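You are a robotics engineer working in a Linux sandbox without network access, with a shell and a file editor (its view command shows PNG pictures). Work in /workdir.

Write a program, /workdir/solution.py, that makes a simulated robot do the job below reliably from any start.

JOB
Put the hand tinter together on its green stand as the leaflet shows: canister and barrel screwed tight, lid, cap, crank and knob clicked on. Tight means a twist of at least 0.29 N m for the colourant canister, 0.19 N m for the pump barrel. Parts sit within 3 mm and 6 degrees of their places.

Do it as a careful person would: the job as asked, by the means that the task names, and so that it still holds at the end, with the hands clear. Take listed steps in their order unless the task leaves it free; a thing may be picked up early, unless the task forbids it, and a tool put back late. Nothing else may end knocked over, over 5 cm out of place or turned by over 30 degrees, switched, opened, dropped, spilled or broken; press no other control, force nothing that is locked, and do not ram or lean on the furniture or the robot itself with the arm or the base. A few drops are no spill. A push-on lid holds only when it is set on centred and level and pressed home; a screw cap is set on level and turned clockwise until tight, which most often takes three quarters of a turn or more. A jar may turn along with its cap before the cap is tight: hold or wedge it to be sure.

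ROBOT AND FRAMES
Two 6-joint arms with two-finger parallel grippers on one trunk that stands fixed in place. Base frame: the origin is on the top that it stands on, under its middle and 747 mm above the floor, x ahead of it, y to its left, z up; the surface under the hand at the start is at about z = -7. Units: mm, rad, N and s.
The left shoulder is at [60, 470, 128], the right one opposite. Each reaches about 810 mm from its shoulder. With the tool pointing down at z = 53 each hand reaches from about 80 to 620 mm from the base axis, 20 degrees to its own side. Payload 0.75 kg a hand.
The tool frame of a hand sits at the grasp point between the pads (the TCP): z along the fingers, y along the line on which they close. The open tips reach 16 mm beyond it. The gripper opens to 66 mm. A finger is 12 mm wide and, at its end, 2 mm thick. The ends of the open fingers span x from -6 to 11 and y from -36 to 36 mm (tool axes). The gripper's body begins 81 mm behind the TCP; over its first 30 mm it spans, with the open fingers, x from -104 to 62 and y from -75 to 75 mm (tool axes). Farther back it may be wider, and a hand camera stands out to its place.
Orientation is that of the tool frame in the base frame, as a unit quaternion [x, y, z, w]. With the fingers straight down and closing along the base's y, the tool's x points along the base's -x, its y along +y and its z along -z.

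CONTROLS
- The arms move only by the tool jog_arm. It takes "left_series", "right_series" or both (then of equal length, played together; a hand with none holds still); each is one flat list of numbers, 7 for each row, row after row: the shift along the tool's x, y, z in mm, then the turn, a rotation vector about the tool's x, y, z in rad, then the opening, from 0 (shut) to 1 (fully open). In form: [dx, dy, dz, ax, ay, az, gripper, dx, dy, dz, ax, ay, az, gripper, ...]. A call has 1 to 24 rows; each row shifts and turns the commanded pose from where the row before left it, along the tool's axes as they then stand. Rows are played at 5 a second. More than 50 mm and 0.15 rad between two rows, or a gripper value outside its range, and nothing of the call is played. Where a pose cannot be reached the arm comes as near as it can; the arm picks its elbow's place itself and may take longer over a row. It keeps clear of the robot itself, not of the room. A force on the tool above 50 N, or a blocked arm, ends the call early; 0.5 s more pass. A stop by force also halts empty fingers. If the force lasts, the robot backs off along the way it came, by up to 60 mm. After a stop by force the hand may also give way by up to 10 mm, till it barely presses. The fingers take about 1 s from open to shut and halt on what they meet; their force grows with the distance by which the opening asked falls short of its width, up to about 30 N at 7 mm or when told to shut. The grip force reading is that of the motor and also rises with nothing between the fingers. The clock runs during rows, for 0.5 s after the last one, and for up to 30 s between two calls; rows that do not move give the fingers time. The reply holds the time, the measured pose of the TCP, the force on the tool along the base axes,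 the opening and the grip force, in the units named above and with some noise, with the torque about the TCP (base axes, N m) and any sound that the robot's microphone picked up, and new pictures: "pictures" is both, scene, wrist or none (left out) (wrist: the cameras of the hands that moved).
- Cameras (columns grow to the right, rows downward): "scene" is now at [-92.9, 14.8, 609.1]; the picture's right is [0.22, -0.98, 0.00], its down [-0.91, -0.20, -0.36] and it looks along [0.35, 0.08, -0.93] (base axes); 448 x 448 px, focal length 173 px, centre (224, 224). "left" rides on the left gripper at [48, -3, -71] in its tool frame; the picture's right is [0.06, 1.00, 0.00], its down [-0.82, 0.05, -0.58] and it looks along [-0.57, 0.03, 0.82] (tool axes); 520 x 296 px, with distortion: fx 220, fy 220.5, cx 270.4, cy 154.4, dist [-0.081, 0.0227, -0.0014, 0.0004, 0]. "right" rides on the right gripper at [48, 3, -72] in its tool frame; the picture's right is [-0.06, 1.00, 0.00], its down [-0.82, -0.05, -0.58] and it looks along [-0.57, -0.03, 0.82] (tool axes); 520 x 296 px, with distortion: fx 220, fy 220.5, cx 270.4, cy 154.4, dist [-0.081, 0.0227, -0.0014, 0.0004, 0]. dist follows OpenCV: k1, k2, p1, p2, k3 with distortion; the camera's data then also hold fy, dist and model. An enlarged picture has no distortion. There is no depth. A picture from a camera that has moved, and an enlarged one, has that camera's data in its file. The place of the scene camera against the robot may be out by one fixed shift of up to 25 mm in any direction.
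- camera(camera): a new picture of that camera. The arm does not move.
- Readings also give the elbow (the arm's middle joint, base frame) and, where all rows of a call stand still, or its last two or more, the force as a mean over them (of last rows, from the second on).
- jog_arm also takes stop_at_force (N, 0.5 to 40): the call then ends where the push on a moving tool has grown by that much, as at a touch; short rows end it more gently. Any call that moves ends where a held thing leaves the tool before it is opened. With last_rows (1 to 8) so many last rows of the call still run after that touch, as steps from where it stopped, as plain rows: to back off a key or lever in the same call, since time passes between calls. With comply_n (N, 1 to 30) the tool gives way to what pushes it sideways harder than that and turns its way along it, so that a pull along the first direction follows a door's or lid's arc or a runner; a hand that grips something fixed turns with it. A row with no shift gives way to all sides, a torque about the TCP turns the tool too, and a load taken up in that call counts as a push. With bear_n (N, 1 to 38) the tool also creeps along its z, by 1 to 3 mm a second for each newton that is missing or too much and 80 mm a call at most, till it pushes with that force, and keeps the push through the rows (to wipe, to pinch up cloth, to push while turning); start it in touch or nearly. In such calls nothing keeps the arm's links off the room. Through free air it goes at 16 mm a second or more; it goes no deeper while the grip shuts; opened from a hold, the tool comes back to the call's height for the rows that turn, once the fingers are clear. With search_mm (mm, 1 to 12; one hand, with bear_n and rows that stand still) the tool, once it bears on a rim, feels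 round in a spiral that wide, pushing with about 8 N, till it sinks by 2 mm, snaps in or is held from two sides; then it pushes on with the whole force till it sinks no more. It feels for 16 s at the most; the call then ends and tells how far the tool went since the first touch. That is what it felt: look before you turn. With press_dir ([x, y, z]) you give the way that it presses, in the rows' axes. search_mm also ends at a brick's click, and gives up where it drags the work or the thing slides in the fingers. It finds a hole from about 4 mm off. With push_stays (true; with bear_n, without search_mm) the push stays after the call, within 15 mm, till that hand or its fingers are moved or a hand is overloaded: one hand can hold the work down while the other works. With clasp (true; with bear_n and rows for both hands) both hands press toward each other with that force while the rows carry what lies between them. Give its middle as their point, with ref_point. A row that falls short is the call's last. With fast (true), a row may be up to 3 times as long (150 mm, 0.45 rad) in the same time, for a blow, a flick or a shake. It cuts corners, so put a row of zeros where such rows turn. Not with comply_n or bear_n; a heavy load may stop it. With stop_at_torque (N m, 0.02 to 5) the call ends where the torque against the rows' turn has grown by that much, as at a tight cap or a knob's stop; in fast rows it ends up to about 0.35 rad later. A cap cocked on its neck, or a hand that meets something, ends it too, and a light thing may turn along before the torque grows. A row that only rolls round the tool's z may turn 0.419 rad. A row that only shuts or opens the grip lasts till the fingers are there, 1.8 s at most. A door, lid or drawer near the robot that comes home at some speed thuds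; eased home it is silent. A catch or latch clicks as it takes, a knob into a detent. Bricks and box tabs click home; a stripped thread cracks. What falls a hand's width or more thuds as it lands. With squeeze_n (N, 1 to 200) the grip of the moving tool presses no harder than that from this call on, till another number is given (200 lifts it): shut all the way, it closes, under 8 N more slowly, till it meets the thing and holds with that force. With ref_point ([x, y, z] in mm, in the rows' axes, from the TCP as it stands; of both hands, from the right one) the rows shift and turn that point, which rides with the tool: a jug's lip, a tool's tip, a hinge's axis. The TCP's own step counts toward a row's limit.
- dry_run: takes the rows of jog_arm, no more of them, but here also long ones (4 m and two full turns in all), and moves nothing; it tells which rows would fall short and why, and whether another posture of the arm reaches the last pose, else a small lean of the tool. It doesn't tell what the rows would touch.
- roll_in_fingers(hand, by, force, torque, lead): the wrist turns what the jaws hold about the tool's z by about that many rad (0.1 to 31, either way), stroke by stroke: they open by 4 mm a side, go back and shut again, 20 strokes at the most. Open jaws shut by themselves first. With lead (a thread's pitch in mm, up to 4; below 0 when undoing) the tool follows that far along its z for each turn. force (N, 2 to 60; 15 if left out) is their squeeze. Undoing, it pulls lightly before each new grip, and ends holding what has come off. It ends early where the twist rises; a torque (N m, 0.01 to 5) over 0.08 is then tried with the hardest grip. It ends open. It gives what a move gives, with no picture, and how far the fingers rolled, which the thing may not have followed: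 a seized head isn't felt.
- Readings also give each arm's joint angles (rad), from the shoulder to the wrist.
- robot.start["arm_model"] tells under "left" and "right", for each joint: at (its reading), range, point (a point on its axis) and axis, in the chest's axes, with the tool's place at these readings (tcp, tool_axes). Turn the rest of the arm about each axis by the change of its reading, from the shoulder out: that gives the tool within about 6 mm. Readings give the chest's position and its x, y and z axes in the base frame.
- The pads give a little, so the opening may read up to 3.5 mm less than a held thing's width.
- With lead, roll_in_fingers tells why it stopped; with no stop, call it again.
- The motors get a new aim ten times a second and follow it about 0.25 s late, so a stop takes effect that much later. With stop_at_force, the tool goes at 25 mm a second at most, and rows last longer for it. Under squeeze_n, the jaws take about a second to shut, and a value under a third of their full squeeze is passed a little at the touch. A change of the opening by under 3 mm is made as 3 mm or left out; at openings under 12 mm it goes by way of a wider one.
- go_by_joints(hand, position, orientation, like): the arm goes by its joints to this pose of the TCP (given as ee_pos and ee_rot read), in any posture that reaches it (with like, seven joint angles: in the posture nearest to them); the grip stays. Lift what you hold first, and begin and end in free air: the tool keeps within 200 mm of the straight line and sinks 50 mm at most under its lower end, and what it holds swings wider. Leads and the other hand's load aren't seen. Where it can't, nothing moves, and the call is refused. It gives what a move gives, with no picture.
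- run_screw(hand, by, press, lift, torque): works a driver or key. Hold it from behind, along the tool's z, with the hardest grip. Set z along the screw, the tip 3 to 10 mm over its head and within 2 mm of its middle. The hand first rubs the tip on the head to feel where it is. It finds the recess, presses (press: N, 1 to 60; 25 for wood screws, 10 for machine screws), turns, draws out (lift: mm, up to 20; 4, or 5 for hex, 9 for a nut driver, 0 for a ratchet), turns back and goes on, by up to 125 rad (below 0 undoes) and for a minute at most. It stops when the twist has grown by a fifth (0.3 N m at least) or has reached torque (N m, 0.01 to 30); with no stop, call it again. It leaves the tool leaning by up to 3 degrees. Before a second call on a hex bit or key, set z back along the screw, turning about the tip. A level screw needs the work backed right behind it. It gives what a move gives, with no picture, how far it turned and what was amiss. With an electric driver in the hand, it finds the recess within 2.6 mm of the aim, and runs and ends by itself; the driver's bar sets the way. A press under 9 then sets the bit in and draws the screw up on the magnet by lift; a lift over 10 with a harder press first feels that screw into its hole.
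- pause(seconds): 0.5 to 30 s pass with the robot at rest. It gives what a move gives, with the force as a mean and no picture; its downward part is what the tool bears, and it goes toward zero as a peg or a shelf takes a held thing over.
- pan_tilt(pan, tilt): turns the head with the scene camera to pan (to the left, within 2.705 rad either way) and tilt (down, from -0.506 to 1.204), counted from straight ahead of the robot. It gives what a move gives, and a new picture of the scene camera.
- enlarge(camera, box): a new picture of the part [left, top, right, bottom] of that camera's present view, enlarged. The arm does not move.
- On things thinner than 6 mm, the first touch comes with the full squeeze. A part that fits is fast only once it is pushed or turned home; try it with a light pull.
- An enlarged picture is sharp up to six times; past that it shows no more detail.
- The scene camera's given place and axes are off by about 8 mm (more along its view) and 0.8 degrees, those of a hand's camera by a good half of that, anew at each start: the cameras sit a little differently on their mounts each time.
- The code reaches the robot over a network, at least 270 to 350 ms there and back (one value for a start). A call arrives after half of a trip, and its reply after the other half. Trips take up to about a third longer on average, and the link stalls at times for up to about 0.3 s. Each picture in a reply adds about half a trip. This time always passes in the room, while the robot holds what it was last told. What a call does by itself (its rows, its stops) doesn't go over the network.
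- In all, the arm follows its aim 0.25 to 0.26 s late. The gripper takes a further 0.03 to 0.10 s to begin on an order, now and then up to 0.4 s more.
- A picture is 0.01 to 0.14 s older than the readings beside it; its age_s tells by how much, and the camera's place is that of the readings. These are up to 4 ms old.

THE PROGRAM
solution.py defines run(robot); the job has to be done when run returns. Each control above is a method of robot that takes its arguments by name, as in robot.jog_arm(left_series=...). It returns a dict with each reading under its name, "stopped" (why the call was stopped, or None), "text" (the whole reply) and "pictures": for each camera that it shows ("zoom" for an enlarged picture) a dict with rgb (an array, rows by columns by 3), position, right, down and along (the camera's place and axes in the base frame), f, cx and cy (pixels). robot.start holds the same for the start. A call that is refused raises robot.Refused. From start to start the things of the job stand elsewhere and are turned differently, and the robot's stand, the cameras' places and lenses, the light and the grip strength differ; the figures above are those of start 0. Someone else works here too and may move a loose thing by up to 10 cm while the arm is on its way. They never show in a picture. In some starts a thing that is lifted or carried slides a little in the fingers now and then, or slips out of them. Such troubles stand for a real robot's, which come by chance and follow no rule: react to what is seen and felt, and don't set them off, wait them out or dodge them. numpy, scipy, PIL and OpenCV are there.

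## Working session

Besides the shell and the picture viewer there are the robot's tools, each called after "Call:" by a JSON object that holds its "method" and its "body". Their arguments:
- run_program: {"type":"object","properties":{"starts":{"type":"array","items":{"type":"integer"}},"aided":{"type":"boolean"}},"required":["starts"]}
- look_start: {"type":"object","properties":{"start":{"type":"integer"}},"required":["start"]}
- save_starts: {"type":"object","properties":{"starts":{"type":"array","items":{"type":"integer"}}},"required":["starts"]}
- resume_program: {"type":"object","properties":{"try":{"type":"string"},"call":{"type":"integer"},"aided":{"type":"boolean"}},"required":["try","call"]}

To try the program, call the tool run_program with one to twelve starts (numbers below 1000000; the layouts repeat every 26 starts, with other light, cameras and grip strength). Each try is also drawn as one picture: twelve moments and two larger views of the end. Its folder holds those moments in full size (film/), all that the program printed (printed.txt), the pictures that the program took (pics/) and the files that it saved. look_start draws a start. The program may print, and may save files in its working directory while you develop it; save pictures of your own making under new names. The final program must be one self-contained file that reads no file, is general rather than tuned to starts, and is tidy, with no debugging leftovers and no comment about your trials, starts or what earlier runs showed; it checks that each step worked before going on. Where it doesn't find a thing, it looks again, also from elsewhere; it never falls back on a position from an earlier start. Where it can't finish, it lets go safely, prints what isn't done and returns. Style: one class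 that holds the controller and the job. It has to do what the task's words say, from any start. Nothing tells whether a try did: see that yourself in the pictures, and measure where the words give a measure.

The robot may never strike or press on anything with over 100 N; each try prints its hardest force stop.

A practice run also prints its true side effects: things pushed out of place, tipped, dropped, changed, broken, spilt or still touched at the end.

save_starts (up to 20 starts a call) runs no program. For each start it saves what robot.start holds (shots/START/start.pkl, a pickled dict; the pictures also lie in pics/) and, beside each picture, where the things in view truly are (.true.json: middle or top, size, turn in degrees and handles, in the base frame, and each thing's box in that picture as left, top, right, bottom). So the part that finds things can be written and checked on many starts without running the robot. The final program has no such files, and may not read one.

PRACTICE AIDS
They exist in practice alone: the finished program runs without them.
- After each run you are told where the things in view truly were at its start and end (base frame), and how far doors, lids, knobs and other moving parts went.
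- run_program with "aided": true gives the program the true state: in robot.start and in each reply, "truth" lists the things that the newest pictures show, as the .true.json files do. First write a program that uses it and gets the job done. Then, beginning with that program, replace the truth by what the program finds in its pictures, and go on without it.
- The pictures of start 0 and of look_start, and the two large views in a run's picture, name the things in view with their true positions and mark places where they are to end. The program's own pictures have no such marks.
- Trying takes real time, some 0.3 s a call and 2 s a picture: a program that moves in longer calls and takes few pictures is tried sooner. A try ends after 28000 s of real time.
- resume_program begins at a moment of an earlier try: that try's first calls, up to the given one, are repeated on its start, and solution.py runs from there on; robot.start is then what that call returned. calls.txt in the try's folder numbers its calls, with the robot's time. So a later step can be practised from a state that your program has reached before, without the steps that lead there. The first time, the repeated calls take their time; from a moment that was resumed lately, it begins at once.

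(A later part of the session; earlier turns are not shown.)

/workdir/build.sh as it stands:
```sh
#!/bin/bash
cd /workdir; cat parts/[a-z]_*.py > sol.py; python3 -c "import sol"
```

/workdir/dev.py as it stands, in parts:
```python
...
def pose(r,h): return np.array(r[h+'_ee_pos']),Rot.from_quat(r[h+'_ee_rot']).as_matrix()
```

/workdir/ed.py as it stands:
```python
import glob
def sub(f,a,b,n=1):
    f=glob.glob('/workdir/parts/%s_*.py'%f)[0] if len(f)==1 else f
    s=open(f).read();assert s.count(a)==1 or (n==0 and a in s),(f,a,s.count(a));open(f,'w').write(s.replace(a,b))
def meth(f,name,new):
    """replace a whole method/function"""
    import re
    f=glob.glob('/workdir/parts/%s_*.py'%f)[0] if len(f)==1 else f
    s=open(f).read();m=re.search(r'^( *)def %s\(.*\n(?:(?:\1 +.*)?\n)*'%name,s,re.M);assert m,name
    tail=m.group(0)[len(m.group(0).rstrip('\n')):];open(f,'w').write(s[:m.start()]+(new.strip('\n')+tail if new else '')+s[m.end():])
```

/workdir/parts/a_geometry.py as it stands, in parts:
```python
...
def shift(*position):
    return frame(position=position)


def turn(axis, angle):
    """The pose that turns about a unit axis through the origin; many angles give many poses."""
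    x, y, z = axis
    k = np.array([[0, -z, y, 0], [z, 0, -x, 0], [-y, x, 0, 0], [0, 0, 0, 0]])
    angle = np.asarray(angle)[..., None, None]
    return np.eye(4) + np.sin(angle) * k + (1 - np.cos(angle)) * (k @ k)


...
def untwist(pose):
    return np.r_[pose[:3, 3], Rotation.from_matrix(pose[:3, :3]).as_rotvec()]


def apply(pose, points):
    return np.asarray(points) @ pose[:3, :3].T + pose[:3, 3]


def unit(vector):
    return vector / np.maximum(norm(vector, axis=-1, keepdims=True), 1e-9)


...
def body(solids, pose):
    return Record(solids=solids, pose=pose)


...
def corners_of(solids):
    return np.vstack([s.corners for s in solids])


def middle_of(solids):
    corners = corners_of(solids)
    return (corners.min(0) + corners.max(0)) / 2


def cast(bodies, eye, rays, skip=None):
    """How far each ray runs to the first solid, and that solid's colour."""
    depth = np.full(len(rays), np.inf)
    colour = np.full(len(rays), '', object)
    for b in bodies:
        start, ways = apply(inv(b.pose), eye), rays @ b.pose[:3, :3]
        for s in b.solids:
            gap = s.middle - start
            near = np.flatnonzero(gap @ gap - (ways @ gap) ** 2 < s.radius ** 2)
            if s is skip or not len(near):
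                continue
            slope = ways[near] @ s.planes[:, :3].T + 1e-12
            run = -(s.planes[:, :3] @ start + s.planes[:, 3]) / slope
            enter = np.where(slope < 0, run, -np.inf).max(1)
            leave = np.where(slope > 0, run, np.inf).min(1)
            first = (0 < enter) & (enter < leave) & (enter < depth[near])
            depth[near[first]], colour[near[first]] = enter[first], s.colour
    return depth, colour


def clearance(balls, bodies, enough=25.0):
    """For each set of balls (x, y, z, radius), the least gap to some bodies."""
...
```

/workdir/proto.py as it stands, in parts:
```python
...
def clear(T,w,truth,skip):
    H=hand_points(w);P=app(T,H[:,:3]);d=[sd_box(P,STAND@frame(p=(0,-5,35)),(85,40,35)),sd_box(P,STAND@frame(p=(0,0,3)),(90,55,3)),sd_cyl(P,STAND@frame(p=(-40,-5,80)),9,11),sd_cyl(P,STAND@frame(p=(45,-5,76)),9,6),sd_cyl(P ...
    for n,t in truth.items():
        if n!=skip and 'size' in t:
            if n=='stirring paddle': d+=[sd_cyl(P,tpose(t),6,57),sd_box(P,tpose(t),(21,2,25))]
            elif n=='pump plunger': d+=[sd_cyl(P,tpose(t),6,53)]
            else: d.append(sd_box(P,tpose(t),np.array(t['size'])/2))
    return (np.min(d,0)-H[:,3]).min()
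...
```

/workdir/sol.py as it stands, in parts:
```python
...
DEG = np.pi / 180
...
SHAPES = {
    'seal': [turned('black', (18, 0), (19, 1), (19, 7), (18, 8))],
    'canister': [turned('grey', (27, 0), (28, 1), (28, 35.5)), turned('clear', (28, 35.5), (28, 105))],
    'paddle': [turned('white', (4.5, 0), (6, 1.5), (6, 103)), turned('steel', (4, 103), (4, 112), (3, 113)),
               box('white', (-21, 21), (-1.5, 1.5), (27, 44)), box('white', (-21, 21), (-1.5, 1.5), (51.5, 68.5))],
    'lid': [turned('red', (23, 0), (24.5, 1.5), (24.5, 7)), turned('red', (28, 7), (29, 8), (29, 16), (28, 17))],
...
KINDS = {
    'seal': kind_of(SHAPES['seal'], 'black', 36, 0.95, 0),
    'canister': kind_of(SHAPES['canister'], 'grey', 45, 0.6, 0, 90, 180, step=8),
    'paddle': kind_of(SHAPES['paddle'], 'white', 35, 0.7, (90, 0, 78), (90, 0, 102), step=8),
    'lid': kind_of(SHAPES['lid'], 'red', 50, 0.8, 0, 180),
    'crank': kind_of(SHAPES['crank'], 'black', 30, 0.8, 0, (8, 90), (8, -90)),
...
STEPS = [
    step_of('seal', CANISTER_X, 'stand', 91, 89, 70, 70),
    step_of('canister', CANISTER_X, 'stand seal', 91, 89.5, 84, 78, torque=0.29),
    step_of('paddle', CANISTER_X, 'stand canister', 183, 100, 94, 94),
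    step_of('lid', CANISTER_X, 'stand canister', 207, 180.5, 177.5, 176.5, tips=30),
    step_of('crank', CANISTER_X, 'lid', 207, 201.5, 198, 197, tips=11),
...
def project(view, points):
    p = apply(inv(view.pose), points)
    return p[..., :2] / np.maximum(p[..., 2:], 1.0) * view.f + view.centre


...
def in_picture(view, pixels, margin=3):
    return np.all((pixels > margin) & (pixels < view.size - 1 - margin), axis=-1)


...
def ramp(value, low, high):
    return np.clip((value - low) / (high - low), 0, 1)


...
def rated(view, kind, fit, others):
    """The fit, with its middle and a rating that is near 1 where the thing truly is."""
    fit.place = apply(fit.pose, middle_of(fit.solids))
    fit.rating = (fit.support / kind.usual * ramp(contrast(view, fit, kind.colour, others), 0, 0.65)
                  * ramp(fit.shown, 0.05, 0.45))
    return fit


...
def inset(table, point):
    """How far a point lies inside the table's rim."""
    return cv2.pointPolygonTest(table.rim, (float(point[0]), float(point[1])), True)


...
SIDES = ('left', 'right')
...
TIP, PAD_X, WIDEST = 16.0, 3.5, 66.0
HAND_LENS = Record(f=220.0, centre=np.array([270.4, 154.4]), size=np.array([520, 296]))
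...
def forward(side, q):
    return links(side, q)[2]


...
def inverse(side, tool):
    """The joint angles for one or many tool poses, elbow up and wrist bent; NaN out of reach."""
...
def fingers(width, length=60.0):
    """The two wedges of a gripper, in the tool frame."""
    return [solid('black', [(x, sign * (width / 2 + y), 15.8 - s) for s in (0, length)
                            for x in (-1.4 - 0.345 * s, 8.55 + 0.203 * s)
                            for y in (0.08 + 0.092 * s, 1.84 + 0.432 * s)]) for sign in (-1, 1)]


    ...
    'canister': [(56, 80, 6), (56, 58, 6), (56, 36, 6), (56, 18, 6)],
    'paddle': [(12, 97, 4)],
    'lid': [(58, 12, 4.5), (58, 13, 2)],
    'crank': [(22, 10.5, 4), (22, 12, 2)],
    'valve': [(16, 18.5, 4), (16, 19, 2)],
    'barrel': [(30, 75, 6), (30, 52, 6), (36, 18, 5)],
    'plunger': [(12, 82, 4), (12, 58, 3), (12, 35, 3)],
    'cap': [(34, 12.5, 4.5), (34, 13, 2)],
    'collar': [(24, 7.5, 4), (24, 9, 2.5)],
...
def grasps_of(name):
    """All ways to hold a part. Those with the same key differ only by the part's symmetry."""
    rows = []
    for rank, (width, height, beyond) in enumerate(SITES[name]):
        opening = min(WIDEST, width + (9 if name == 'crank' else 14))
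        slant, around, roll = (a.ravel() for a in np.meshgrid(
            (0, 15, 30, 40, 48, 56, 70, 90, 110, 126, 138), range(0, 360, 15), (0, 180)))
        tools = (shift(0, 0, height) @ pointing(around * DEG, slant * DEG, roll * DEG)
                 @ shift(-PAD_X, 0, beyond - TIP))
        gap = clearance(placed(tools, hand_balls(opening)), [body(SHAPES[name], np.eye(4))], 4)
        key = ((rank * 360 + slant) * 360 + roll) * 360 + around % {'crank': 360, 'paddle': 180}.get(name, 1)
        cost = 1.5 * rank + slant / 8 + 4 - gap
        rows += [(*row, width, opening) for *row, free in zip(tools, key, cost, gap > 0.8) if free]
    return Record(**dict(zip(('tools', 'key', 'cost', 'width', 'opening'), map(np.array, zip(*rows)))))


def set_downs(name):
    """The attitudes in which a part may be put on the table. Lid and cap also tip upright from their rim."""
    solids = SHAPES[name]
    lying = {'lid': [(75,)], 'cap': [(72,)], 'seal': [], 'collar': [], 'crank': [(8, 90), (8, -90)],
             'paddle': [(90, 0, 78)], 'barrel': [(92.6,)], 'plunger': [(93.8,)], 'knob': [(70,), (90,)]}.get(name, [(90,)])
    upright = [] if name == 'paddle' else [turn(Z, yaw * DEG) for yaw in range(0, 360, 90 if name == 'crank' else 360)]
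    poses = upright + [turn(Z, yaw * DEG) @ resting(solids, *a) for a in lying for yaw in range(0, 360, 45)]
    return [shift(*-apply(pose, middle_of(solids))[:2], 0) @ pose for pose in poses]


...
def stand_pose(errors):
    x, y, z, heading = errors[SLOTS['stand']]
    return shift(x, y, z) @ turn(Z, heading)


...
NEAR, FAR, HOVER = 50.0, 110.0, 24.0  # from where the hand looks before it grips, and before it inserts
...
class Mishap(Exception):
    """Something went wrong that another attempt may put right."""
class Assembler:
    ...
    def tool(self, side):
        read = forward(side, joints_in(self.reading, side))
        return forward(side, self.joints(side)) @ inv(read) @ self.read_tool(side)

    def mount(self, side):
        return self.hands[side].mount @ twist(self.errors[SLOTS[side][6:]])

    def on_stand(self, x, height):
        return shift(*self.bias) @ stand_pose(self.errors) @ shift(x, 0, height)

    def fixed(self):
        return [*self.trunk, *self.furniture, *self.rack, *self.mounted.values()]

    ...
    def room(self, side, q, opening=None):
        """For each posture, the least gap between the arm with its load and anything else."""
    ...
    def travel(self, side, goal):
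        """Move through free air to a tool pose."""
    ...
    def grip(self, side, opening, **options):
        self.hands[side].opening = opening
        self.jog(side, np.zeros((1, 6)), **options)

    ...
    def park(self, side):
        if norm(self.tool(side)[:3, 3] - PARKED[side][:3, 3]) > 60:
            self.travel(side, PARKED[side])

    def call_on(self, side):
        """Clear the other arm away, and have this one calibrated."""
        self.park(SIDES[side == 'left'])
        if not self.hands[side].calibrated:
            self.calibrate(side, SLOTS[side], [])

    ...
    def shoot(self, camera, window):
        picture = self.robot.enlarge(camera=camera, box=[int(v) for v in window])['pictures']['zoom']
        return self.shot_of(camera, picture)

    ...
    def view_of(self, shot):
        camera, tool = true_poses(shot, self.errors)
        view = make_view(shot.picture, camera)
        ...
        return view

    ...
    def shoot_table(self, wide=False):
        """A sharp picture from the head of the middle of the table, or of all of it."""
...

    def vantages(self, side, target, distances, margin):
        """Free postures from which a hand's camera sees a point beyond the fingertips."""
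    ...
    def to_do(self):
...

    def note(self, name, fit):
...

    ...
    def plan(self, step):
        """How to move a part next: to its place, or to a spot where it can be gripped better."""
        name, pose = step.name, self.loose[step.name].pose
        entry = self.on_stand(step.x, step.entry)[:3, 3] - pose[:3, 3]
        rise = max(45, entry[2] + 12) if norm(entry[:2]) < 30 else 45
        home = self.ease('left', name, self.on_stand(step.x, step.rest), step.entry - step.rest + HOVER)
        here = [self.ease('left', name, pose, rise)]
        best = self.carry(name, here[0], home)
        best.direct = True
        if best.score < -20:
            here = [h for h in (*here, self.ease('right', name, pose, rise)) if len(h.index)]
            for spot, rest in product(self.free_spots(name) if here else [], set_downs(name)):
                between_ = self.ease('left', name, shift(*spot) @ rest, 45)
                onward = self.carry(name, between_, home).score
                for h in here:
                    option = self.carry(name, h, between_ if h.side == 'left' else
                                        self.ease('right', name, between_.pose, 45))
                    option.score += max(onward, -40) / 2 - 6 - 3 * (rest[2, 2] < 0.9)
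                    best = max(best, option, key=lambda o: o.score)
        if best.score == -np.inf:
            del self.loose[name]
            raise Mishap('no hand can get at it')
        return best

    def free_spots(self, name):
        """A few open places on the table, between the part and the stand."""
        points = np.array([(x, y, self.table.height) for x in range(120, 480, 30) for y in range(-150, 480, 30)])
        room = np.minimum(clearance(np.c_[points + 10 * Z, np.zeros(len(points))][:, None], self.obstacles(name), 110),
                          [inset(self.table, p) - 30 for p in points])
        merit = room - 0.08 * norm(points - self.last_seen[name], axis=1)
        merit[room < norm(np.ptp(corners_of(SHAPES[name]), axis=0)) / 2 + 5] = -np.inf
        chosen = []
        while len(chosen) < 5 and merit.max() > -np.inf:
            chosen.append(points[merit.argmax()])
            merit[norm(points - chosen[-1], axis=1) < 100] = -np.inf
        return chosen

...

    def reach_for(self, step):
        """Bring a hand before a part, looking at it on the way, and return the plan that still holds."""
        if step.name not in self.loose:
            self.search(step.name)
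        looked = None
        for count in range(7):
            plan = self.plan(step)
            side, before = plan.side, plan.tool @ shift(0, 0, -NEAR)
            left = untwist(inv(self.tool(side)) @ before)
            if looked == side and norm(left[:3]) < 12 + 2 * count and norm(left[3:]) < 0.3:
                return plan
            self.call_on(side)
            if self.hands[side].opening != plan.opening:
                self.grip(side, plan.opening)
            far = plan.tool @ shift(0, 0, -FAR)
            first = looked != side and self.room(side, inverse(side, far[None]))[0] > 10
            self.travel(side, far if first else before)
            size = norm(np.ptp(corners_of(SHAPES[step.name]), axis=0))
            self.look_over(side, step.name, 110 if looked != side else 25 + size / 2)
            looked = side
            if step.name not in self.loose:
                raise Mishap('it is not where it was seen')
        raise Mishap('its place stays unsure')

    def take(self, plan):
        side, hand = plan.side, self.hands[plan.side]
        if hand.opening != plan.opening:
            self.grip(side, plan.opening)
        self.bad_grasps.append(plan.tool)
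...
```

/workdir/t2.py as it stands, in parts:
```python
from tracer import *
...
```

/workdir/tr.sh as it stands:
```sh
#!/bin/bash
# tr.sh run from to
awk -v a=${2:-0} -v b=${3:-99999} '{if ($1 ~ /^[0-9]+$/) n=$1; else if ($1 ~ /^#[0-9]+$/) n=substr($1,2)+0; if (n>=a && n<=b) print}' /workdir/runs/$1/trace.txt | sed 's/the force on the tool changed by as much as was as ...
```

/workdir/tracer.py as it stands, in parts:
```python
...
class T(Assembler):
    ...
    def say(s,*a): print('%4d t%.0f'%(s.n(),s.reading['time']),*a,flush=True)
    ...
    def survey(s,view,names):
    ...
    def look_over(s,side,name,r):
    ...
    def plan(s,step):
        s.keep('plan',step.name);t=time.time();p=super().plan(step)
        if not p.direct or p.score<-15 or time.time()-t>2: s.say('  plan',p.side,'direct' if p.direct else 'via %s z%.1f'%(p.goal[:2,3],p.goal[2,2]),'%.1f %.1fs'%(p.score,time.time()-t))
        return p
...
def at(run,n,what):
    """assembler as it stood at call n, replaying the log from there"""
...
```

```bash
cd /workdir && python3 - <<'E'
from ed import *
sub('e',"90, 110, 126, 138)","90, 110, 124, 132, 140)")
sub('e',"{'lid': [(75,)], 'cap': [(72,)],","{'lid': [(84,)], 'cap': [(88,)],")
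sub('d',"""                  * ramp(fit.shown, 0.05, 0.45))""","""                  * ramp(fit.shown, 0.05, 0.45) * (0.88 if fit.pose[2, 2] < -0.9 else 1))""")
sub('d','''a rating that is near 1 where the thing truly is."""''','''a rating that is near 1 where the thing truly is. Upside down is less likely."""''')
sub('h',"""        if best.score == -np.inf:
            del self.loose[name]
            raise Mishap('no hand can get at it')
        return best
""","""        return best if best.score > -np.inf else None
""")
meth('h','reach_for','''
    def reach_for(self, step):
        """Bring a hand before a part, looking at it on the way, and return the plan that still holds."""
        name, looked, hopeless = step.name, None, 0
        for count in range(9):
            if name not in self.loose:
                self.search(name)
                looked = None
            plan = self.plan(step)
            if plan:
                side, before, far = plan.side, plan.tool @ shift(0, 0, -NEAR), plan.tool @ shift(0, 0, -FAR)
                left = untwist(inv(self.tool(side)) @ before)
                if looked == side and norm(left[:3]) < 12 + 2 * count and norm(left[3:]) < 0.3:
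                    return plan
                self.call_on(side)
                if self.hands[side].opening != plan.opening:
                    self.grip(side, plan.opening)
                self.travel(side, far if looked != side and self.room(side, inverse(side, far[None]))[0] > 10 else before)
            else:
                hopeless += 1
                side = hopeless < 3 and self.peek(self.loose[name].place[None], np.ones(1))[0]
                if not side:
                    self.false_places.append((name, self.loose.pop(name).place))
                    raise Mishap('no hand can get at it')
            self.look_over(side, name, 110 if looked != side else 25 + size_of(SHAPES[name]) / 2)
            looked = side
        raise Mishap('its place stays unsure')
''')
sub('h',"norm(np.ptp(corners_of(SHAPES[name]), axis=0)) / 2 + 5","size_of(SHAPES[name]) / 2 + 5")
sub('a',"def cast(bodies","""def size_of(solids):
    return norm(np.ptp(corners_of(solids), axis=0))


def cast(bodies""")
meth('g','search','''
    def visible(self, camera, points):
        gaps = points - camera.pose[:3, 3]
        depth, _ = cast(self.fixed() + camera.hidden_by, camera.pose[:3, 3], unit(gaps))
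        seen = (depth > norm(gaps, axis=1) - 1) & in_picture(camera, project(camera, points), 25)
        return seen & (cKDTree(points[~seen]).query(points)[0] > 21)

    def peek(self, points, chance):
        """Bring a hand's camera over the likeliest of some points. Returns the hand and which points it sees."""
        near = cKDTree(points).query_ball_point(points, 60)
        best = np.argmax([chance[i].sum() for i in near])
        for side in SIDES:
            options = self.vantages(side, points[best], (220, 300), 24)
            if len(options):
                self.call_on(side)
                self.grip(side, WIDEST)
                tools = forward(side, self.random.permutation(options)[:25])
                cameras = [Record(pose=tool @ self.mount(side), hidden_by=[body(fingers(WIDEST), tool)],
                                  **vars(HAND_LENS)) for tool in tools]
                seen = [self.visible(c, points) & (norm(points - c.pose[:3, 3], axis=1) < 380) for c in cameras]
                pick = np.argmax([chance[s].sum() for s in seen])
                self.travel(side, tools[pick])
                return side, seen[pick]
        return None, np.isin(np.arange(len(points)), near[best])

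    def search(self, name):
        """Find a part again: from the head, then with the hands' cameras where the head cannot see."""
        for side in SIDES:
            self.park(side)
        for whole in (False, True):
            known, view = dict(self.loose), self.view_of(self.shoot_table(whole))
            self.survey(view, self.to_do())
            self.loose = {**known, **self.loose}
            if name in self.loose:
                return
        points = np.array([(x, y, self.table.height + 10) for x in range(-150, 650, 20) for y in range(-400, 700, 20)])
        points = points[[inset(self.table, p) > -10 for p in points]]
        points = points[clearance(np.c_[points, np.zeros(len(points))][:, None], self.fixed()) > 5]
        origin = self.last_seen.get(name, stand_pose(self.errors)[:3, 3])
        chance = np.where(self.visible(view, points), 0.15, 1) * np.exp(-norm((points - origin)[:, :2], axis=1) / 150)
        for _ in range(14):
            side, seen = self.peek(points, chance)
            if side:
                view = self.view_of(self.shoot(side, (0, 0, *HAND_LENS.size)))
                self.survey(view, [n for n in self.to_do() if n not in self.loose])
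            chance *= np.where(seen, 0.05, self.random.uniform(0.8, 1, len(points)))
            if name in self.loose:
                return
        self.false_places.clear()
        raise Mishap('it is not to be seen')
''')
sub('tracer.py',"        if not p.direct or","        if not p: s.say('  plan NONE')\n        elif not p.direct or")
E
./build.sh; cat > t3.py <<'E'
from tracer import *
T.say=lambda *x:None
a,_=at('036_start8',30,'step');a.racked=set()
for st in STEPS:
    old=a.loose[st.name];out=[]
    R=[r for r in KINDS[st.name].rests];seen=set()
    for r in R:
        k=tuple(r[2,:3].round(1))
        if k in seen: continue
        seen.add(k)
        for yaw in ((0,90,180,270) if abs(r[2,2])<.99 else (0,)):
            P=shift(380,260,a.table.height)@turn(Z,yaw*DEG)@r;ch=[];t=time.time()
            for i in range(4):
                a.note(st.name,Record(solids=old.solids,pose=P,place=apply(P,middle_of(old.solids)),level=0));p=a.plan(st)
                ch.append('%s%.0f'%('D' if p.direct else 'v%.0f:'%np.degrees(np.arccos(p.goal[2,2].clip(-1,1))),p.score) if p else 'XX')
                if not p or p.direct: break
                P=p.goal
            out.append('%.0f/%d %s'%(np.degrees(np.arccos(r[2,2].clip(-1,1))),yaw,'>'.join(ch)))
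    print(st.name,' | '.join(out))
    a.loose.pop(st.name,None);a.mounted[st.name]=body(SHAPES[st.name],a.on_stand(st.x,st.home))
E
time python3 t3.py
```

```text
seal 0/0 D-9
canister 0/0 D-2 | 90/0 D-17 | 90/90 D-15 | 90/180 D-13 | 90/270 D-7 | 180/0 v90:-30>D-6
paddle 90/0 XX | 90/90 v90:-59>v90:-43>v90:-43>v90:-43 | 90/180 v90:-43>v90:-43>v90:-43>v90:-43 | 90/270 v90:-43>v90:-43>v90:-43>v90:-43 | 90/0 XX | 90/90 XX | 90/180 XX | 90/270 XX
lid 0/0 D-6 | 180/0 XX
crank 0/0 D-2 | 90/0 D-15 | 90/90 D-24 | 90/180 v0:-24>D-3 | 90/270 D-19 | 90/0 D-15 | 90/90 D-15 | 90/180 D-12 | 90/270 D-20
valve 0/0 D-7 | 90/0 D-23 | 90/90 D-17 | 90/180 D-12 | 90/270 D-10 | 180/0 XX
barrel 0/0 D-3 | 93/0 D-23 | 93/90 D-15 | 93/180 D-13 | 93/270 D-8 | 180/0 v93:-31>D-8
plunger 0/0 D-2 | 94/0 v0:-27>D-2 | 94/90 D-21 | 94/180 D-13 | 94/270 D-12
cap 0/0 D-3 | 49/0 D-8 | 49/90 D-7 | 49/180 D-5 | 49/270 D-4 | 90/0 D-15 | 90/90 D-12 | 90/180 D-10 | 90/270 D-8 | 180/0 XX
collar 0/0 D-4 | 90/0 D-19 | 90/90 D-17 | 90/180 D-15 | 90/270 D-13
knob 0/0 D-2 | 70/0 D-11 | 70/90 D-9 | 70/180 D-8 | 70/270 D-5 | 90/0 D-17 | 90/90 D-13 | 90/180 D-11 | 90/270 D-8 | 180/0 v90:-34>D-8
real	0m38.766s
user	0m53.374s
sys	0m0.566s
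```

```bash
cd /workdir && python3 - <<'E'
from ed import *
sub('e',"'paddle': [(12, 97, 4)],","'paddle': [(12, 97, 4), (12, 98, 1.5), (12, 80, 3)],")
sub('e',"(58, 13, 2)]","(58, 13, 2), (58, 11, 1)]")
sub('e',"(34, 13, 2)]","(34, 13, 2), (34, 11, 1)]")
sub('e',"(16, 19, 2)]","(16, 19, 2), (16, 16.5, 1.5)]")
sub('e',"[(12, 82, 4), (12, 58, 3), (12, 35, 3)]","[(12, 82, 4), (12, 80, 2), (12, 50, 3)]")
E
./build.sh; python3 t3.py | grep -E "^(paddle|lid|cap|valve|plunger)"
```

```text
paddle 90/0 XX | 90/90 D-39 | 90/180 D-23 | 90/270 D-18 | 90/0 XX | 90/90 XX | 90/180 D-24 | 90/270 D-18
lid 0/0 D-6 | 180/0 v84:-36>D-11
valve 0/0 D-7 | 90/0 D-23 | 90/90 D-17 | 90/180 D-12 | 90/270 D-10 | 180/0 v90:-36>D-9
plunger 0/0 D-2 | 94/0 v94:-32>D-11 | 94/90 D-21 | 94/180 D-13 | 94/270 D-11
cap 0/0 D-3 | 49/0 D-8 | 49/90 D-7 | 49/180 D-5 | 49/270 D-4 | 90/0 D-15 | 90/90 D-12 | 90/180 D-10 | 90/270 D-8 | 180/0 v88:-35>D-8
```

Call:
{"method": "run_program", "body": {"starts": [0,1,3,4,8,10], "aided": true}}

```text
start 0: the program ran to its end; ended at 238 s after 122 calls; force stops 0; side effects: none; picture: runs/037_start0/film.png
truly, at the start (base frame, mm): canister seal middle [108.0, 219.0, -3.0], turned 175.0 degrees; stirring paddle middle [330.0, 59.0, 53.0], turned -94.0 degrees; pump valve middle [259.0, 96.0, 5.0], turned 145.0 degrees; pump plunger middle [326.0, -6.0, 50.0], turned -94.0 degrees; dose collar middle [431.0, 124.0, 0.0], turned -102.0 degrees; colourant canister middle [74.0, 133.0, 21.0], turned 30.0 degrees; canister lid middle [403.0, 389.0, 1.0], turned -79.0 degrees; stirring crank middle [167.0, 374.0, 1.0], turned -126.0 degrees; pump barrel middle [218.0, -85.0, 10.0], turned -91.0 degrees; barrel cap middle [145.0,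 1.0, 1.0], turned 88.0 degrees; plunger knob middle [315.0, 148.0, 6.0], turned 84.0 degrees; leaflet middle [544.0, -561.0, 125.0], turned -94.0 degrees; teal t-shirt middle [323.0, -337.0, 24.0], its own corners (two of the hem, then the upper outer ends) [[244.0, -337.0, -6.0], [316.0, -333.0, -6.0], [366.0, -439.0, -6.0], [273.0, -257.0, -6.0]], the middle of its top edge [405.0, -365.0, -3.0], 20% lying open; leaflet middle [600.0, 272.0, 125.0], turned -95.0 degrees
truly, at the end (base frame, mm): canister seal middle [242.0, 261.0, 81.0], turned -158.0 degrees; stirring paddle middle [330.0, 59.0, 53.0], turned -94.0 degrees; pump valve middle [259.0, 96.0, 5.0], turned 145.0 degrees; pump plunger middle [326.0, -6.0, 50.0], turned -94.0 degrees; dose collar middle [431.0, 124.0, 0.0], turned -102.0 degrees; colourant canister middle [74.0, 133.0, 21.0], turned 30.0 degrees; canister lid middle [403.0, 389.0, 1.0], turned -79.0 degrees; stirring crank middle [167.0, 374.0, 1.0], turned -126.0 degrees; pump barrel middle [218.0, -85.0, 10.0], turned -91.0 degrees; barrel cap middle [145.0, 1.0, 1.0], turned 88.0 degrees; plunger knob middle [315.0, 148.0, 6.0], turned 84.0 degrees; teal t-shirt middle [323.0, -337.0, 24.0], its own corners (two of the hem, then the upper outer ends) [[244.0, -337.0, -6.0], [316.0, -333.0, -6.0], [366.0, -439.0, -6.0], [273.0, -257.0, -6.0]], the middle of its top edge [405.0, -365.0, -3.0], 20% lying open; leaflet middle [544.0, -561.0, 125.0], turned -94.0 degrees
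todo 11

start 1: the program ran to its end; ended at 1515 s after 777 calls; force stops 0; side effects: none; picture: runs/037_start1/film.png
truly, at the start (base frame, mm): canister seal middle [215.0, -12.0, -1.0], turned -115.0 degrees; stirring paddle middle [278.0, -32.0, 55.0], turned -92.0 degrees; pump valve middle [213.0, -148.0, 7.0], turned -30.0 degrees; pump plunger middle [276.0, -97.0, 52.0], turned -92.0 degrees; dose collar middle [87.0, -14.0, 2.0], turned -140.0 degrees; colourant canister middle [29.0, 147.0, 23.0], turned 32.0 degrees; canister lid middle [317.0, 224.0, 3.0], turned -56.0 degrees; stirring crank middle [284.0, 417.0, 4.0], turned -166.0 degrees; pump barrel middle [201.0, -214.0, 12.0], turned -28.0 degrees; barrel cap middle [4.0, -204.0, 3.0], turned -88.0 degrees; plunger knob middle [240.0, 260.0, 8.0], turned 140.0 degrees; leaflet middle [566.0, 14.0, 128.0], turned -92.0 degrees; teal t-shirt middle [282.0, -428.0, 27.0], its own corners (two of the hem, then the upper outer ends) [[203.0, -430.0, -4.0], [275.0, -423.0, -4.0], [327.0, -528.0, -4.0], [230.0, -349.0, -4.0]], the middle of its top edge [365.0, -453.0, 0.0], 20% lying open
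truly, at the end (base frame, mm): stirring paddle middle [185.0, 167.0, 146.0], turned -91.0 degrees; pump valve middle [182.0, 82.0, 78.0], turned 58.0 degrees; pump plunger middle [184.0, 82.0, 156.0], turned -5.0 degrees; dose collar middle [87.0, -14.0, 2.0], turned -140.0 degrees; colourant canister middle [185.0, 167.0, 125.0], turned 160.0 degrees; canister lid middle [185.0, 167.0, 181.0], turned -58.0 degrees; stirring crank middle [185.0, 151.0, 205.0], turned -92.0 degrees; pump barrel middle [182.0, 82.0, 113.0], turned -123.0 degrees; barrel cap middle [4.0, -204.0, 3.0], turned -88.0 degrees; plunger knob middle [240.0, 260.0, 8.0], turned 140.0 degrees; teal t-shirt middle [282.0, -428.0, 27.0], its own corners (two of the hem, then the upper outer ends) [[203.0, -430.0, -4.0], [275.0, -423.0, -4.0], [327.0, -528.0, -4.0], [230.0, -349.0, -4.0]], the middle of its top edge [365.0, -453.0, 0.0], 20% lying open; leaflet middle [510.0, -646.0, 128.0], turned -92.0 degrees
todo 4

start 3: the program ran to its end; ended at 2153 s after 1037 calls; force stops 0; side effects: none; picture: runs/037_start3/film.png
truly, at the start (base frame, mm): canister seal middle [360.0, 109.0, 0.0], turned -55.0 degrees; stirring paddle middle [327.0, -46.0, 56.0], turned -93.0 degrees; pump plunger middle [324.0, -111.0, 53.0], turned -93.0 degrees; dose collar middle [68.0, 46.0, 3.0], turned 13.0 degrees; colourant canister middle [204.0, 269.0, 24.0], turned -118.0 degrees; canister lid middle [376.0, 211.0, 4.0], turned -134.0 degrees; stirring crank middle [93.0, 152.0, 5.0], turned 17.0 degrees; pump barrel middle [43.0, -145.0, 13.0], turned -52.0 degrees; barrel cap middle [407.0, -24.0, 4.0], turned 159.0 degrees; plunger knob middle [411.0, -151.0, 9.0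], turned -59.0 degrees; leaflet middle [593.0, 105.0, 128.0], turned -81.0 degrees; teal t-shirt middle [327.0, -442.0, 28.0], its own corners (two of the hem, then the upper outer ends) [[248.0, -443.0, -3.0], [320.0, -437.0, -3.0], [372.0, -542.0, -3.0], [276.0, -363.0, -3.0]], the middle of its top edge [410.0, -468.0, 1.0], 20% lying open
truly, at the end (base frame, mm): canister seal middle [235.0, 154.0, 70.0], turned -88.0 degrees; stirring paddle middle [236.0, 153.0, 147.0], turned -94.0 degrees; pump plunger middle [116.0, -120.0, 5.0], turned -63.0 degrees; dose collar middle [68.0, 46.0, 3.0], turned 13.0 degrees; colourant canister middle [236.0, 154.0, 126.0], turned 144.0 degrees; canister lid middle [236.0, 154.0, 181.0], turned -168.0 degrees; stirring crank middle [234.0, 138.0, 206.0], turned -97.0 degrees; pump barrel middle [232.0, 69.0, 113.0], turned -93.0 degrees; barrel cap middle [407.0, -24.0, 4.0], turned 159.0 degrees; plunger knob middle [411.0, -151.0, 9.0], turned -59.0 degrees; teal t-shirt middle [327.0, -442.0, 28.0], its own corners (two of the hem, then the upper outer ends) [[248.0, -443.0, -3.0], [320.0, -437.0, -3.0], [372.0, -542.0, -3.0], [276.0, -363.0, -3.0]], the middle of its top edge [410.0, -468.0, 1.0], 20% lying open; leaflet middle [553.0, -661.0, 128.0], turned -93.0 degrees
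todo 4

start 4: the program ran to its end; ended at 1759 s after 966 calls; force stops 0; side effects: none; picture: runs/037_start4/film.png
truly, at the start (base frame, mm): canister seal middle [16.0, 180.0, -1.0], turned 164.0 degrees; stirring paddle middle [300.0, 12.0, 56.0], turned -76.0 degrees; pump valve middle [279.0, 130.0, 7.0], turned 98.0 degrees; pump plunger middle [315.0, -51.0, 52.0], turned -76.0 degrees; dose collar middle [81.0, 157.0, 2.0], turned -14.0 degrees; colourant canister middle [233.0, 297.0, 23.0], turned 21.0 degrees; canister lid middle [308.0, 210.0, 4.0], turned 30.0 degrees; stirring crank middle [226.0, 392.0, 4.0], turned -62.0 degrees; pump barrel middle [104.0, -248.0, 12.0], turned 127.0 degrees; barrel cap middle [400.0, 43.0, 4.0], turned 92.0 degrees; plunger knob middle [409.0, -59.0, 8.0], turned 167.0 degrees; leaflet middle [552.0, 177.0, 128.0], turned -75.0 degrees; teal t-shirt middle [412.0, -368.0, 27.0], its own corners (two of the hem, then the upper outer ends) [[336.0, -391.0, -3.0], [404.0, -365.0, -3.0], [483.0, -451.0, -4.0], [340.0, -306.0, -4.0]], the middle of its top edge [498.0, -369.0, 0.0], 20% lying open
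truly, at the end (base frame, mm): stirring paddle middle [156.0, 177.0, 147.0], turned -77.0 degrees; pump valve middle [176.0, 95.0, 78.0], turned 81.0 degrees; pump plunger middle [114.0, -20.0, 4.0], turned 39.0 degrees; dose collar middle [81.0, 157.0, 2.0], turned -14.0 degrees; colourant canister middle [156.0, 178.0, 126.0], turned 32.0 degrees; canister lid middle [156.0, 178.0, 181.0], turned 30.0 degrees; stirring crank middle [160.0, 162.0, 206.0], turned -76.0 degrees; pump barrel middle [176.0, 95.0, 113.0], turned 2.0 degrees; barrel cap middle [400.0, 43.0, 4.0], turned 92.0 degrees; plunger knob middle [409.0, -59.0, 8.0], turned 167.0 degrees; teal t-shirt middle [412.0, -368.0, 27.0], its own corners (two of the hem, then the upper outer ends) [[336.0, -391.0, -3.0], [404.0, -365.0, -3.0], [483.0, -451.0, -4.0], [340.0, -306.0, -4.0]], the middle of its top edge [498.0, -369.0, 0.0], 20% lying open
/workdir/sol.py:538: RuntimeWarning: invalid value encountered in divide
  template = np.dstack([(labels == 200) / (labels == 200).sum(), 1.5 * edges / norm(edges, axis=2).sum()])
todo 4

start 8: the program ran to its end; ended at 688 s after 334 calls; force stops 0; side effects: none; picture: runs/037_start8/film.png
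truly, at the start (base frame, mm): canister seal middle [123.0, 131.0, -4.0], turned 170.0 degrees; stirring paddle middle [339.0, -43.0, 52.0], turned -95.0 degrees; pump plunger middle [333.0, -108.0, 49.0], turned -95.0 degrees; dose collar middle [270.0, -232.0, -1.0], turned 83.0 degrees; colourant canister middle [62.0, 271.0, 20.0], turned 39.0 degrees; canister lid middle [304.0, 306.0, 0.0], turned 134.0 degrees; stirring crank middle [351.0, 93.0, 1.0], turned 53.0 degrees; pump barrel middle [122.0, -37.0, 9.0], turned -106.0 degrees; barrel cap middle [420.0, 148.0, 0.0], turned 25.0 degrees; plunger knob middle [373.0, 23.0, 5.0], turned 120.0 degrees; leaflet middle [601.0, 96.0, 124.0], turned -108.0 degrees; teal t-shirt middle [323.0, -439.0, 24.0], its own corners (two of the hem, then the upper outer ends) [[244.0, -437.0, -7.0], [316.0, -434.0, -7.0], [363.0, -541.0, -7.0], [275.0, -358.0, -7.0]], the middle of its top edge [404.0, -468.0, -3.0], 20% lying open
truly, at the end (base frame, mm): stirring paddle middle [256.0, 160.0, 143.0], turned -93.0 degrees; pump plunger middle [333.0, -108.0, 49.0], turned -95.0 degrees; dose collar middle [270.0, -232.0, -1.0], turned 83.0 degrees; colourant canister middle [256.0, 160.0, 122.0], turned 99.0 degrees; canister lid middle [256.0, 160.0, 177.0], turned 99.0 degrees; stirring crank middle [346.0, 95.0, 1.0], turned 59.0 degrees; pump barrel middle [122.0, -37.0, 9.0], turned -106.0 degrees; barrel cap middle [420.0, 148.0, 0.0], turned 25.0 degrees; plunger knob middle [373.0, 23.0, 5.0], turned 120.0 degrees; teal t-shirt middle [323.0, -439.0, 24.0], its own corners (two of the hem, then the upper outer ends) [[244.0, -437.0, -7.0], [316.0, -434.0, -7.0], [363.0, -541.0, -7.0], [275.0, -358.0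, -7.0]], the middle of its top edge [404.0, -468.0, -3.0], 20% lying open; leaflet middle [539.0, -668.0, 124.0], turned -95.0 degrees
todo 7

start 10: the program ran to its end; ended at 306 s after 132 calls; force stops 0; side effects: none; picture: runs/037_start10/film.png
truly, at the start (base frame, mm): canister seal middle [157.0, 67.0, -3.0], turned 17.0 degrees; stirring paddle middle [371.0, -5.0, 54.0], turned -91.0 degrees; pump valve middle [514.0, -37.0, 5.0], turned -67.0 degrees; pump plunger middle [370.0, -70.0, 50.0], turned -91.0 degrees; dose collar middle [466.0, 7.0, 0.0], turned -105.0 degrees; colourant canister middle [313.0, 314.0, 21.0], turned 137.0 degrees; canister lid middle [430.0, 250.0, 2.0], turned -5.0 degrees; stirring crank middle [382.0, 493.0, 2.0], turned 146.0 degrees; pump barrel middle [96.0, -25.0, 10.0], turned -114.0 degrees; barrel cap middle [144.0, 232.0, 2.0], turned -7.0 degrees; plunger knob middle [236.0, -99.0, 6.0], turned -4.0 degrees; leaflet middle [637.0, 243.0, 126.0], turned -86.0 degrees; teal t-shirt middle [385.0, -401.0, 25.0], its own corners (two of the hem, then the upper outer ends) [[306.0, -404.0, -5.0], [378.0, -396.0, -6.0], [433.0, -499.0, -6.0], [331.0, -323.0, -6.0]], the middle of its top edge [468.0, -424.0, -2.0], 20% lying open
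truly, at the end (base frame, mm): stirring paddle middle [371.0, -5.0, 54.0], turned -91.0 degrees; pump valve middle [514.0, -37.0, 5.0], turned -67.0 degrees; pump plunger middle [370.0, -70.0, 50.0], turned -91.0 degrees; dose collar middle [466.0, 7.0, 0.0], turned -105.0 degrees; colourant canister middle [273.0, 191.0, 130.0], turned 60.0 degrees; canister lid middle [430.0, 250.0, 2.0], turned -5.0 degrees; stirring crank middle [382.0, 493.0, 2.0], turned 146.0 degrees; pump barrel middle [96.0, -25.0, 10.0], turned -114.0 degrees; barrel cap middle [144.0, 232.0, 2.0], turned -7.0 degrees; plunger knob middle [236.0, -99.0, 6.0], turned -4.0 degrees; teal t-shirt middle [385.0, -401.0, 25.0], its own corners (two of the hem, then the upper outer ends) [[306.0, -404.0, -5.0], [378.0, -396.0, -6.0], [433.0, -499.0, -6.0], [331.0, -323.0, -6.0]], the middle of its top edge [468.0, -424.0, -2.0], 20% lying open
todo 10
```

```bash
cd /workdir
./tr.sh 037_start1 | grep -v -E "^ #.* FS| base " | cut -c1-150
```

```text
 12 t8 room [([583.0, 19.0], 0.99), ([523.0, -643.0], 0.78)]
 35 t89 cal left 13 [-0.1 -0.1 0.3 -0.5 0.2 -1.5] [ 0.4 -2. -1. ] stand [180.3 126.4 -5.8] -92.2
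 35 t89 room [([564.0, 21.0], 1.23), ([512.0, -640.0], 0.77)]
 35 t89 survey scene {'seal': 1.03, 'canister': 0.84, 'paddle': 0.77, 'lid': 1.07, 'crank': 1.14, 'valve': 0.97, 'barrel': 1.14, 'plunger': 0.67, 'cap
 35 t89 STEP seal 114s
 35 t89 plan left direct -16.5 0.7s
 38 t106 look seal r1.05 moved [-0.4 -0. -0.8] tilt 0 sunk -0.1
 38 t106 plan left direct -16.2 0.3s
 48 t122 take left score -16.2 slant 30 site 8 w 0.0 [207.5 -15.6 13.9]
seal: the grip missed
 50 t126 STEP seal 140s
 50 t126 search seal
 59 t138 survey scene {'seal': 1.03, 'canister': 0.88, 'paddle': 0.77, 'lid': 1.07, 'crank': 1.14, 'valve': 0.98, 'barrel': 1.13, 'plunger': 0.67, 'ca
 59 t138 plan left direct -17.9 0.3s
 66 t166 look seal r1.04 moved [-0.5 -0.1 -0.1] tilt 0 sunk 0.6
 66 t166 plan left direct -16.6 0.3s
 76 t184 take left score -16.6 slant 30 site 8 w 34.2 [203.2 -20. 11. ]
 79 t188 load r0.98 sh0.81 [0.9 0.1 0.3] [ 0.2 -0.1 -0.5]
 85 t196 settle 2 [-0.6 -0.4] [-0.2 -0.3]
 86 t197 lower [-40.1 0.2 87.5] ok F [-1.2, -1.5, 3.3]
 89 t201 inspect True r0.93 s0.88 sh1.00 [ 0.4 -0. 1. ] [-0.2 0.1 -0.7] T [-1. 3.] yaw18 tilt0 foot71
 89 t201 STEP canister 211s
 95 t213 look canister r1.31 moved [ 3.3 1.5 -3.1] tilt 90 sunk -1.6
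 97 t216 look canister r1.15 moved [-0.1 -0.2 0.3] tilt 90 sunk -1.3
 107 t234 take left score -12.7 slant 56 site 79 w 54.3 [ -6.7 130.5 26.4]
 112 t246 load r1.02 sh0.56 [ 0.3 -0.5 0.1] [-0.1 0.1 0.2]
 116 t251 settle 0 [ 0.2 -0.1] [ 0.2 -0.1]
 118 t254 lower [-39.4 1.2 84.2] ok F [-1.1, 0.1, 2.6]
 121 t258 inspect False r0.00 s0.61 sh0.47 [ 1. -3. 5.8] [-3.2 -0.2 -0.4] T [-1. 3.] yaw-107 tilt0 foot85
 124 t263 inspect True r1.17 s0.70 sh1.00 [-0.5 -0.6 0.2] [-0.1 0.2 -0.2] T [-1. 3.] yaw-107 tilt0 foot85
 #161 the torque grew by the amount asked F [0.9, -0.5, 1.1] Tz -0.54 w 54.7 
 163 t357 screw sum 18.9 5.8/0.07 5.8/0.10 5.8/0.06 1.5/-0.54
 164 t357 inspect True r1.39 s0.83 sh1.00 [ 0.3 -0.3 1.2] [ 0. 0.1 -1.1] T [-1. 3.] yaw-108 tilt0 foot79
 164 t357 STEP paddle 364s
 167 t363 survey left {'paddle': None}
 167 t363 look paddle LOST
 167 t363 search paddle
 175 t404 survey scene {'paddle': 0.77, 'lid': None, 'crank': 1.14, 'valve': 0.97, 'barrel': 1.11, 'plunger': 0.67, 'cap': 0.94, 'collar': 1.08, 'knob
 178 t425 survey left {'paddle': 0.89}
 178 t425 look paddle r0.89 moved [-0.7 0. -0.8] tilt 0 sunk 3.5
 184 t442 take left score -3.7 slant 0 site 100 w 26.2 [269.9 -33.6 110.2]
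paddle: the fingers met something
 185 t444 STEP paddle 479s
 187 t447 survey left {'paddle': 0.84}
 187 t447 look paddle r0.84 moved [0.2 0. 0.5] tilt 0 sunk 4.0
 189 t454 survey left {'paddle': 0.87}
 189 t454 look paddle r0.87 moved [-0.3 -0. -0.6] tilt 0 sunk 3.4
 195 t473 take left score -3.6 slant 0 site 100 w 26.2 [269.7 -31.8 110.1]
paddle: the fingers met something
 196 t475 STEP paddle 511s
 198 t478 survey left {'paddle': None}
 198 t478 look paddle LOST
 198 t478 search paddle
 206 t519 survey scene {'paddle': 0.77, 'lid': None, 'crank': 1.14, 'valve': 0.98, 'barrel': 1.1, 'plunger': 0.67, 'cap': 0.97, 'collar': 1.08, 'knob'
 209 t540 survey left {'paddle': 0.85}
 209 t540 look paddle r0.85 moved [-0.4 -0.3 -0.5] tilt 0 sunk 4.0
 219 t565 take left score -3.7 slant 0 site 100 w 10.3 [276.1 -30.7 110.7]
 222 t570 load r1.14 sh0.85 [0.5 0.2 0.1] [-0.2 -0.9 0.1]
 226 t576 settle 0 [0.2 0.1] [0.2 0.1]
 237 t595 lower [-40.4 0.6 95.1] ok F [0.6, -0.7, -0.5]
 240 t598 inspect True r0.70 s0.77 sh0.35 [-0.7 0.4 -0.4] [0.3 0.3 0.5] T [-1. 3.] yaw0 tilt0 foot96
 240 t598 STEP lid 663s
 244 t606 look lid r1.17 moved [ 2.3 0.1 -2.2] tilt 0 sunk 0.3
 246 t609 look lid r1.16 moved [-0.2 0. 0.7] tilt 0 sunk 1.0
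 256 t625 take left score -5.0 slant 0 site 12 w 56.6 [314.4 225.7 18.7]
 259 t630 load r0.92 sh1.00 [0.2 0.3 0.3] [-0. -0.6 -0.1]
 263 t636 settle 0 [ 0.2 -0. ] [ 0.2 -0. ]
 267 t642 lower [-39.5 -0.2 177.5] ok F [0.9, -2.8, 1.8]
 270 t646 inspect True r1.20 s0.96 sh1.00 [ 0.4 -0.4 1.4] [-0.1 -0. 0.9] T [-1. 3.] yaw34 tilt0 foot178
 270 t646 STEP crank 705s
 274 t654 look crank r0.93 moved [ 0.5 -2.4 -0.7] tilt 90 sunk -1.5
 276 t657 look crank r0.87 moved [-0. 0.1 -0.1] tilt 90 sunk -1.6
 286 t672 take left score -11.8 slant 40 site 14 w 20.5 [294.6 430.6 10.3]
 291 t685 load r1.00 sh0.56 [ 0.2 0. -0.1] [ 0.2 -0.8 0.8]
 298 t693 settle 3 [-1. 0.4] [-0. 0.4]
 300 t697 lower [-39.2 -0.7 197.1] ok F [0.2, -1.5, 4.4]
 303 t700 inspect False r0.33 s0.72 sh0.96 [ 0.8 -1. 0.1] [ 1. -0.2 2.1] T [15. 3.] yaw0 tilt0 foot199
 306 t707 inspect True r0.67 s0.66 sh1.00 [0.1 0.3 0.3] [ 0.3 0.8 -0.1] T [16. 3.] yaw0 tilt0 foot199
 #314 heard: snap F [-1.0, 0.0, 16.6] Tz -0.02 w 11.0 {'bear_n': 15}
 316 t723 inspect True r0.98 s0.79 sh0.77 [ 1.2 0.1 -0.6] [ 0.3 -0.1 0.2] T [15. 4.] yaw0 tilt0 foot198
 316 t723 STEP valve 777s
 320 t731 look valve r1.05 moved [-1. 0.1 -0.4] tilt 0 sunk -0.5
 322 t734 look valve r1.00 moved [-0.4 0.7 0.3] tilt 0 sunk -0.2
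 324 t736 look valve r1.01 moved [-0. -0.1 0.1] tilt 0 sunk -0.1
 334 t752 take left score -5.0 slant 30 site 18 w 14.4 [ 205.1 -146.3 24.7]
 337 t758 load r0.96 sh0.75 [-0.4 0.5 -0.2] [ 0.3 -0.5 -0.4]
 343 t765 settle 2 [0.2 1. ] [0.1 0.3]
 345 t769 lower [45. -1.5 74. ] ok F [-0.1, 1.2, 0.7]
 348 t772 inspect True r0.96 s0.86 sh0.48 [-0.4 -0.7 0.6] [ 0.1 -0.1 -0.7] T [-1. 2.] yaw150 tilt0 foot72
 348 t772 STEP barrel 817s
 348 t772 plan right via [360. 90.] z1.0 -17.5 3.0s
 384 t874 cal right 12 [ 0.5 -0.5 0.6 1.2 -1.7 5.4] [ 7.2 -2.2 6. ] stand [180.3 126.4 -5.8] -92.2
 388 t882 look barrel r0.96 moved [6.8 1.9 1. ] tilt 93 sunk 1.4
 388 t882 plan right via [360. 90.] z1.0 -17.3 3.0s
 390 t888 look barrel r0.71 moved [ 0.5 -0.3 1.3] tilt 93 sunk 2.7
 390 t888 plan right via [360. 90.] z1.0 -17.0 3.0s
 400 t905 take right score -17.0 slant 56 site 74 w 28.9 [ 232.2 -227.6 18.8]
 404 t915 load r0.85 sh0.58 [ 0. -0.1 0.2] [-0. 0. 0.2]
 407 t920 lower [ 26.8 177.9 -0.2] ok F [0.4, -0.4, 3.5]
 418 t950 look barrel r0.79 moved [ 1.5 -4.4 1.1] tilt 0 sunk -0.5
 420 t953 look barrel r0.77 moved [ 0.1 -0. -0.1] tilt 0 sunk -0.6
 426 t962 take left score -2.9 slant 0 site 73 w 43.3 [363.3 88.8 78.6]
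barrel: the fingers met something
 427 t964 STEP barrel 959s
 429 t967 look barrel r0.81 moved [-0.1 0.3 -0.2] tilt 0 sunk -0.8
 431 t970 look barrel r0.70 moved [-0.1 -0.3 0.5] tilt 0 sunk -0.4
 441 t986 take left score -2.5 slant 0 site 73 w 28.5 [361.5 90.8 78.8]
 444 t990 load r1.15 sh0.85 [ 0.2 0.1 -0.8] [ 0.2 -0. -0. ]
 456 t1004 settle 8 [-1.1 -0.6] [-0.6 0.8]
 458 t1009 lower [45.9 -0.6 75.9] ok F [-0.6, 2.0, -2.3]
 461 t1012 inspect True r1.46 s0.91 sh1.00 [ 0.5 -0. 0.8] [0.1 0.3 0.4] T [-1. 4.] yaw-31 tilt0 foot77
 #685 the torque grew by the amount asked F [-0.2, 0.4, 0.5] Tz -0.25 w 28.9 
 687 t1344 screw sum 18.8 0.7/0.07 0.7/0.08 0.7/0.08 0.7/0.09 0.7/0.06 0.7/0.08 0.7/0.06 0.7/0.08 0.7/0.08 0.7/0.10 0.7/0.06 0.7/0.04 0.7/0.11 0.7/0.1
 688 t1344 inspect True r1.49 s0.92 sh1.00 [ 0.2 -0.1 0.2] [0.1 0.2 0.4] T [-1. 4.] yaw-31 tilt0 foot71
 688 t1344 STEP plunger 1261s
 691 t1349 survey left {'plunger': 0.58}
 691 t1349 look plunger r0.58 moved [ 2. -0.4 1.5] tilt 0 sunk 5.4
 693 t1355 survey left {'plunger': 0.51}
 693 t1355 look plunger r0.51 moved [-0.4 -0.1 0.7] tilt 0 sunk 6.2
 701 t1371 take left score -4.5 slant 15 site 82 w 25.8 [272.6 -92.3 93.1]
plunger: the fingers met something
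 702 t1373 STEP plunger 1286s
 705 t1381 survey left {'plunger': 0.58}
 705 t1381 look plunger r0.58 moved [-1.4 0.3 1.2] tilt 0 sunk 7.4
 707 t1387 survey left {'plunger': 0.59}
 707 t1387 look plunger r0.59 moved [-0.2 0.7 1.8] tilt 0 sunk 9.2
 717 t1406 take left score -3.4 slant 15 site 82 w 10.6 [270.9 -98. 97.9]
 720 t1412 load r0.93 sh0.91 [-0.3 0.2 -0.1] [ 0.2 0.3 -0.2]
 732 t1427 settle 8 [1.3 0.3] [-0.8 -0.3]
 733 t1428 lower [ 44.2 0.9 164.4] HIGH F [-0.7, 4.1, -3.0]
 #734 it sank and bears again, or is held from two sides went: [0.6, 0.0, -42.1] F [0.2, 1.2, -1.0] Tz 0.0 w 11.0 {'bear_n': 6}
 736 t1441 lower [ 43.7 2.4 113.5] ok F [-1.3, 3.6, -3.0]
 739 t1445 inspect False r0.65 s0.46 sh0.59 [ 1. -0.2 52.6] [-1.1 0.3 0.9] T [-1. 6.] yaw87 tilt2 foot108
 742 t1450 inspect False r0.21 s0.63 sh0.33 [-0.2 -0.3 -0.2] [-0.7 0.4 1.1] T [-1. 5.] yaw87 tilt2 foot108
plunger: it does not sit on its place
 743 t1453 STEP plunger 1361s
 746 t1457 inspect False r0.39 s0.67 sh0.32 [ 0.2 -0.4 0.4] [-0.8 -0. 0.4] T [-1. 6.] yaw87 tilt2 foot108
 746 t1457 search plunger
 754 t1466 survey scene {'plunger': None, 'cap': 0.95, 'collar': 1.06, 'knob': 1.05}
 769 t1466 survey scene {'plunger': None, 'cap': 0.95, 'collar': 1.09, 'knob': 1.06}
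 773 t1497 survey left {'plunger': 0.5}
plunger: there is no free way
Giving up: the plunger could not be fitted. Not done: plunger, cap, collar, knob.
 777 t1515 END ['plunger', 'cap', 'collar', 'knob'] 1425s cpu 217
```

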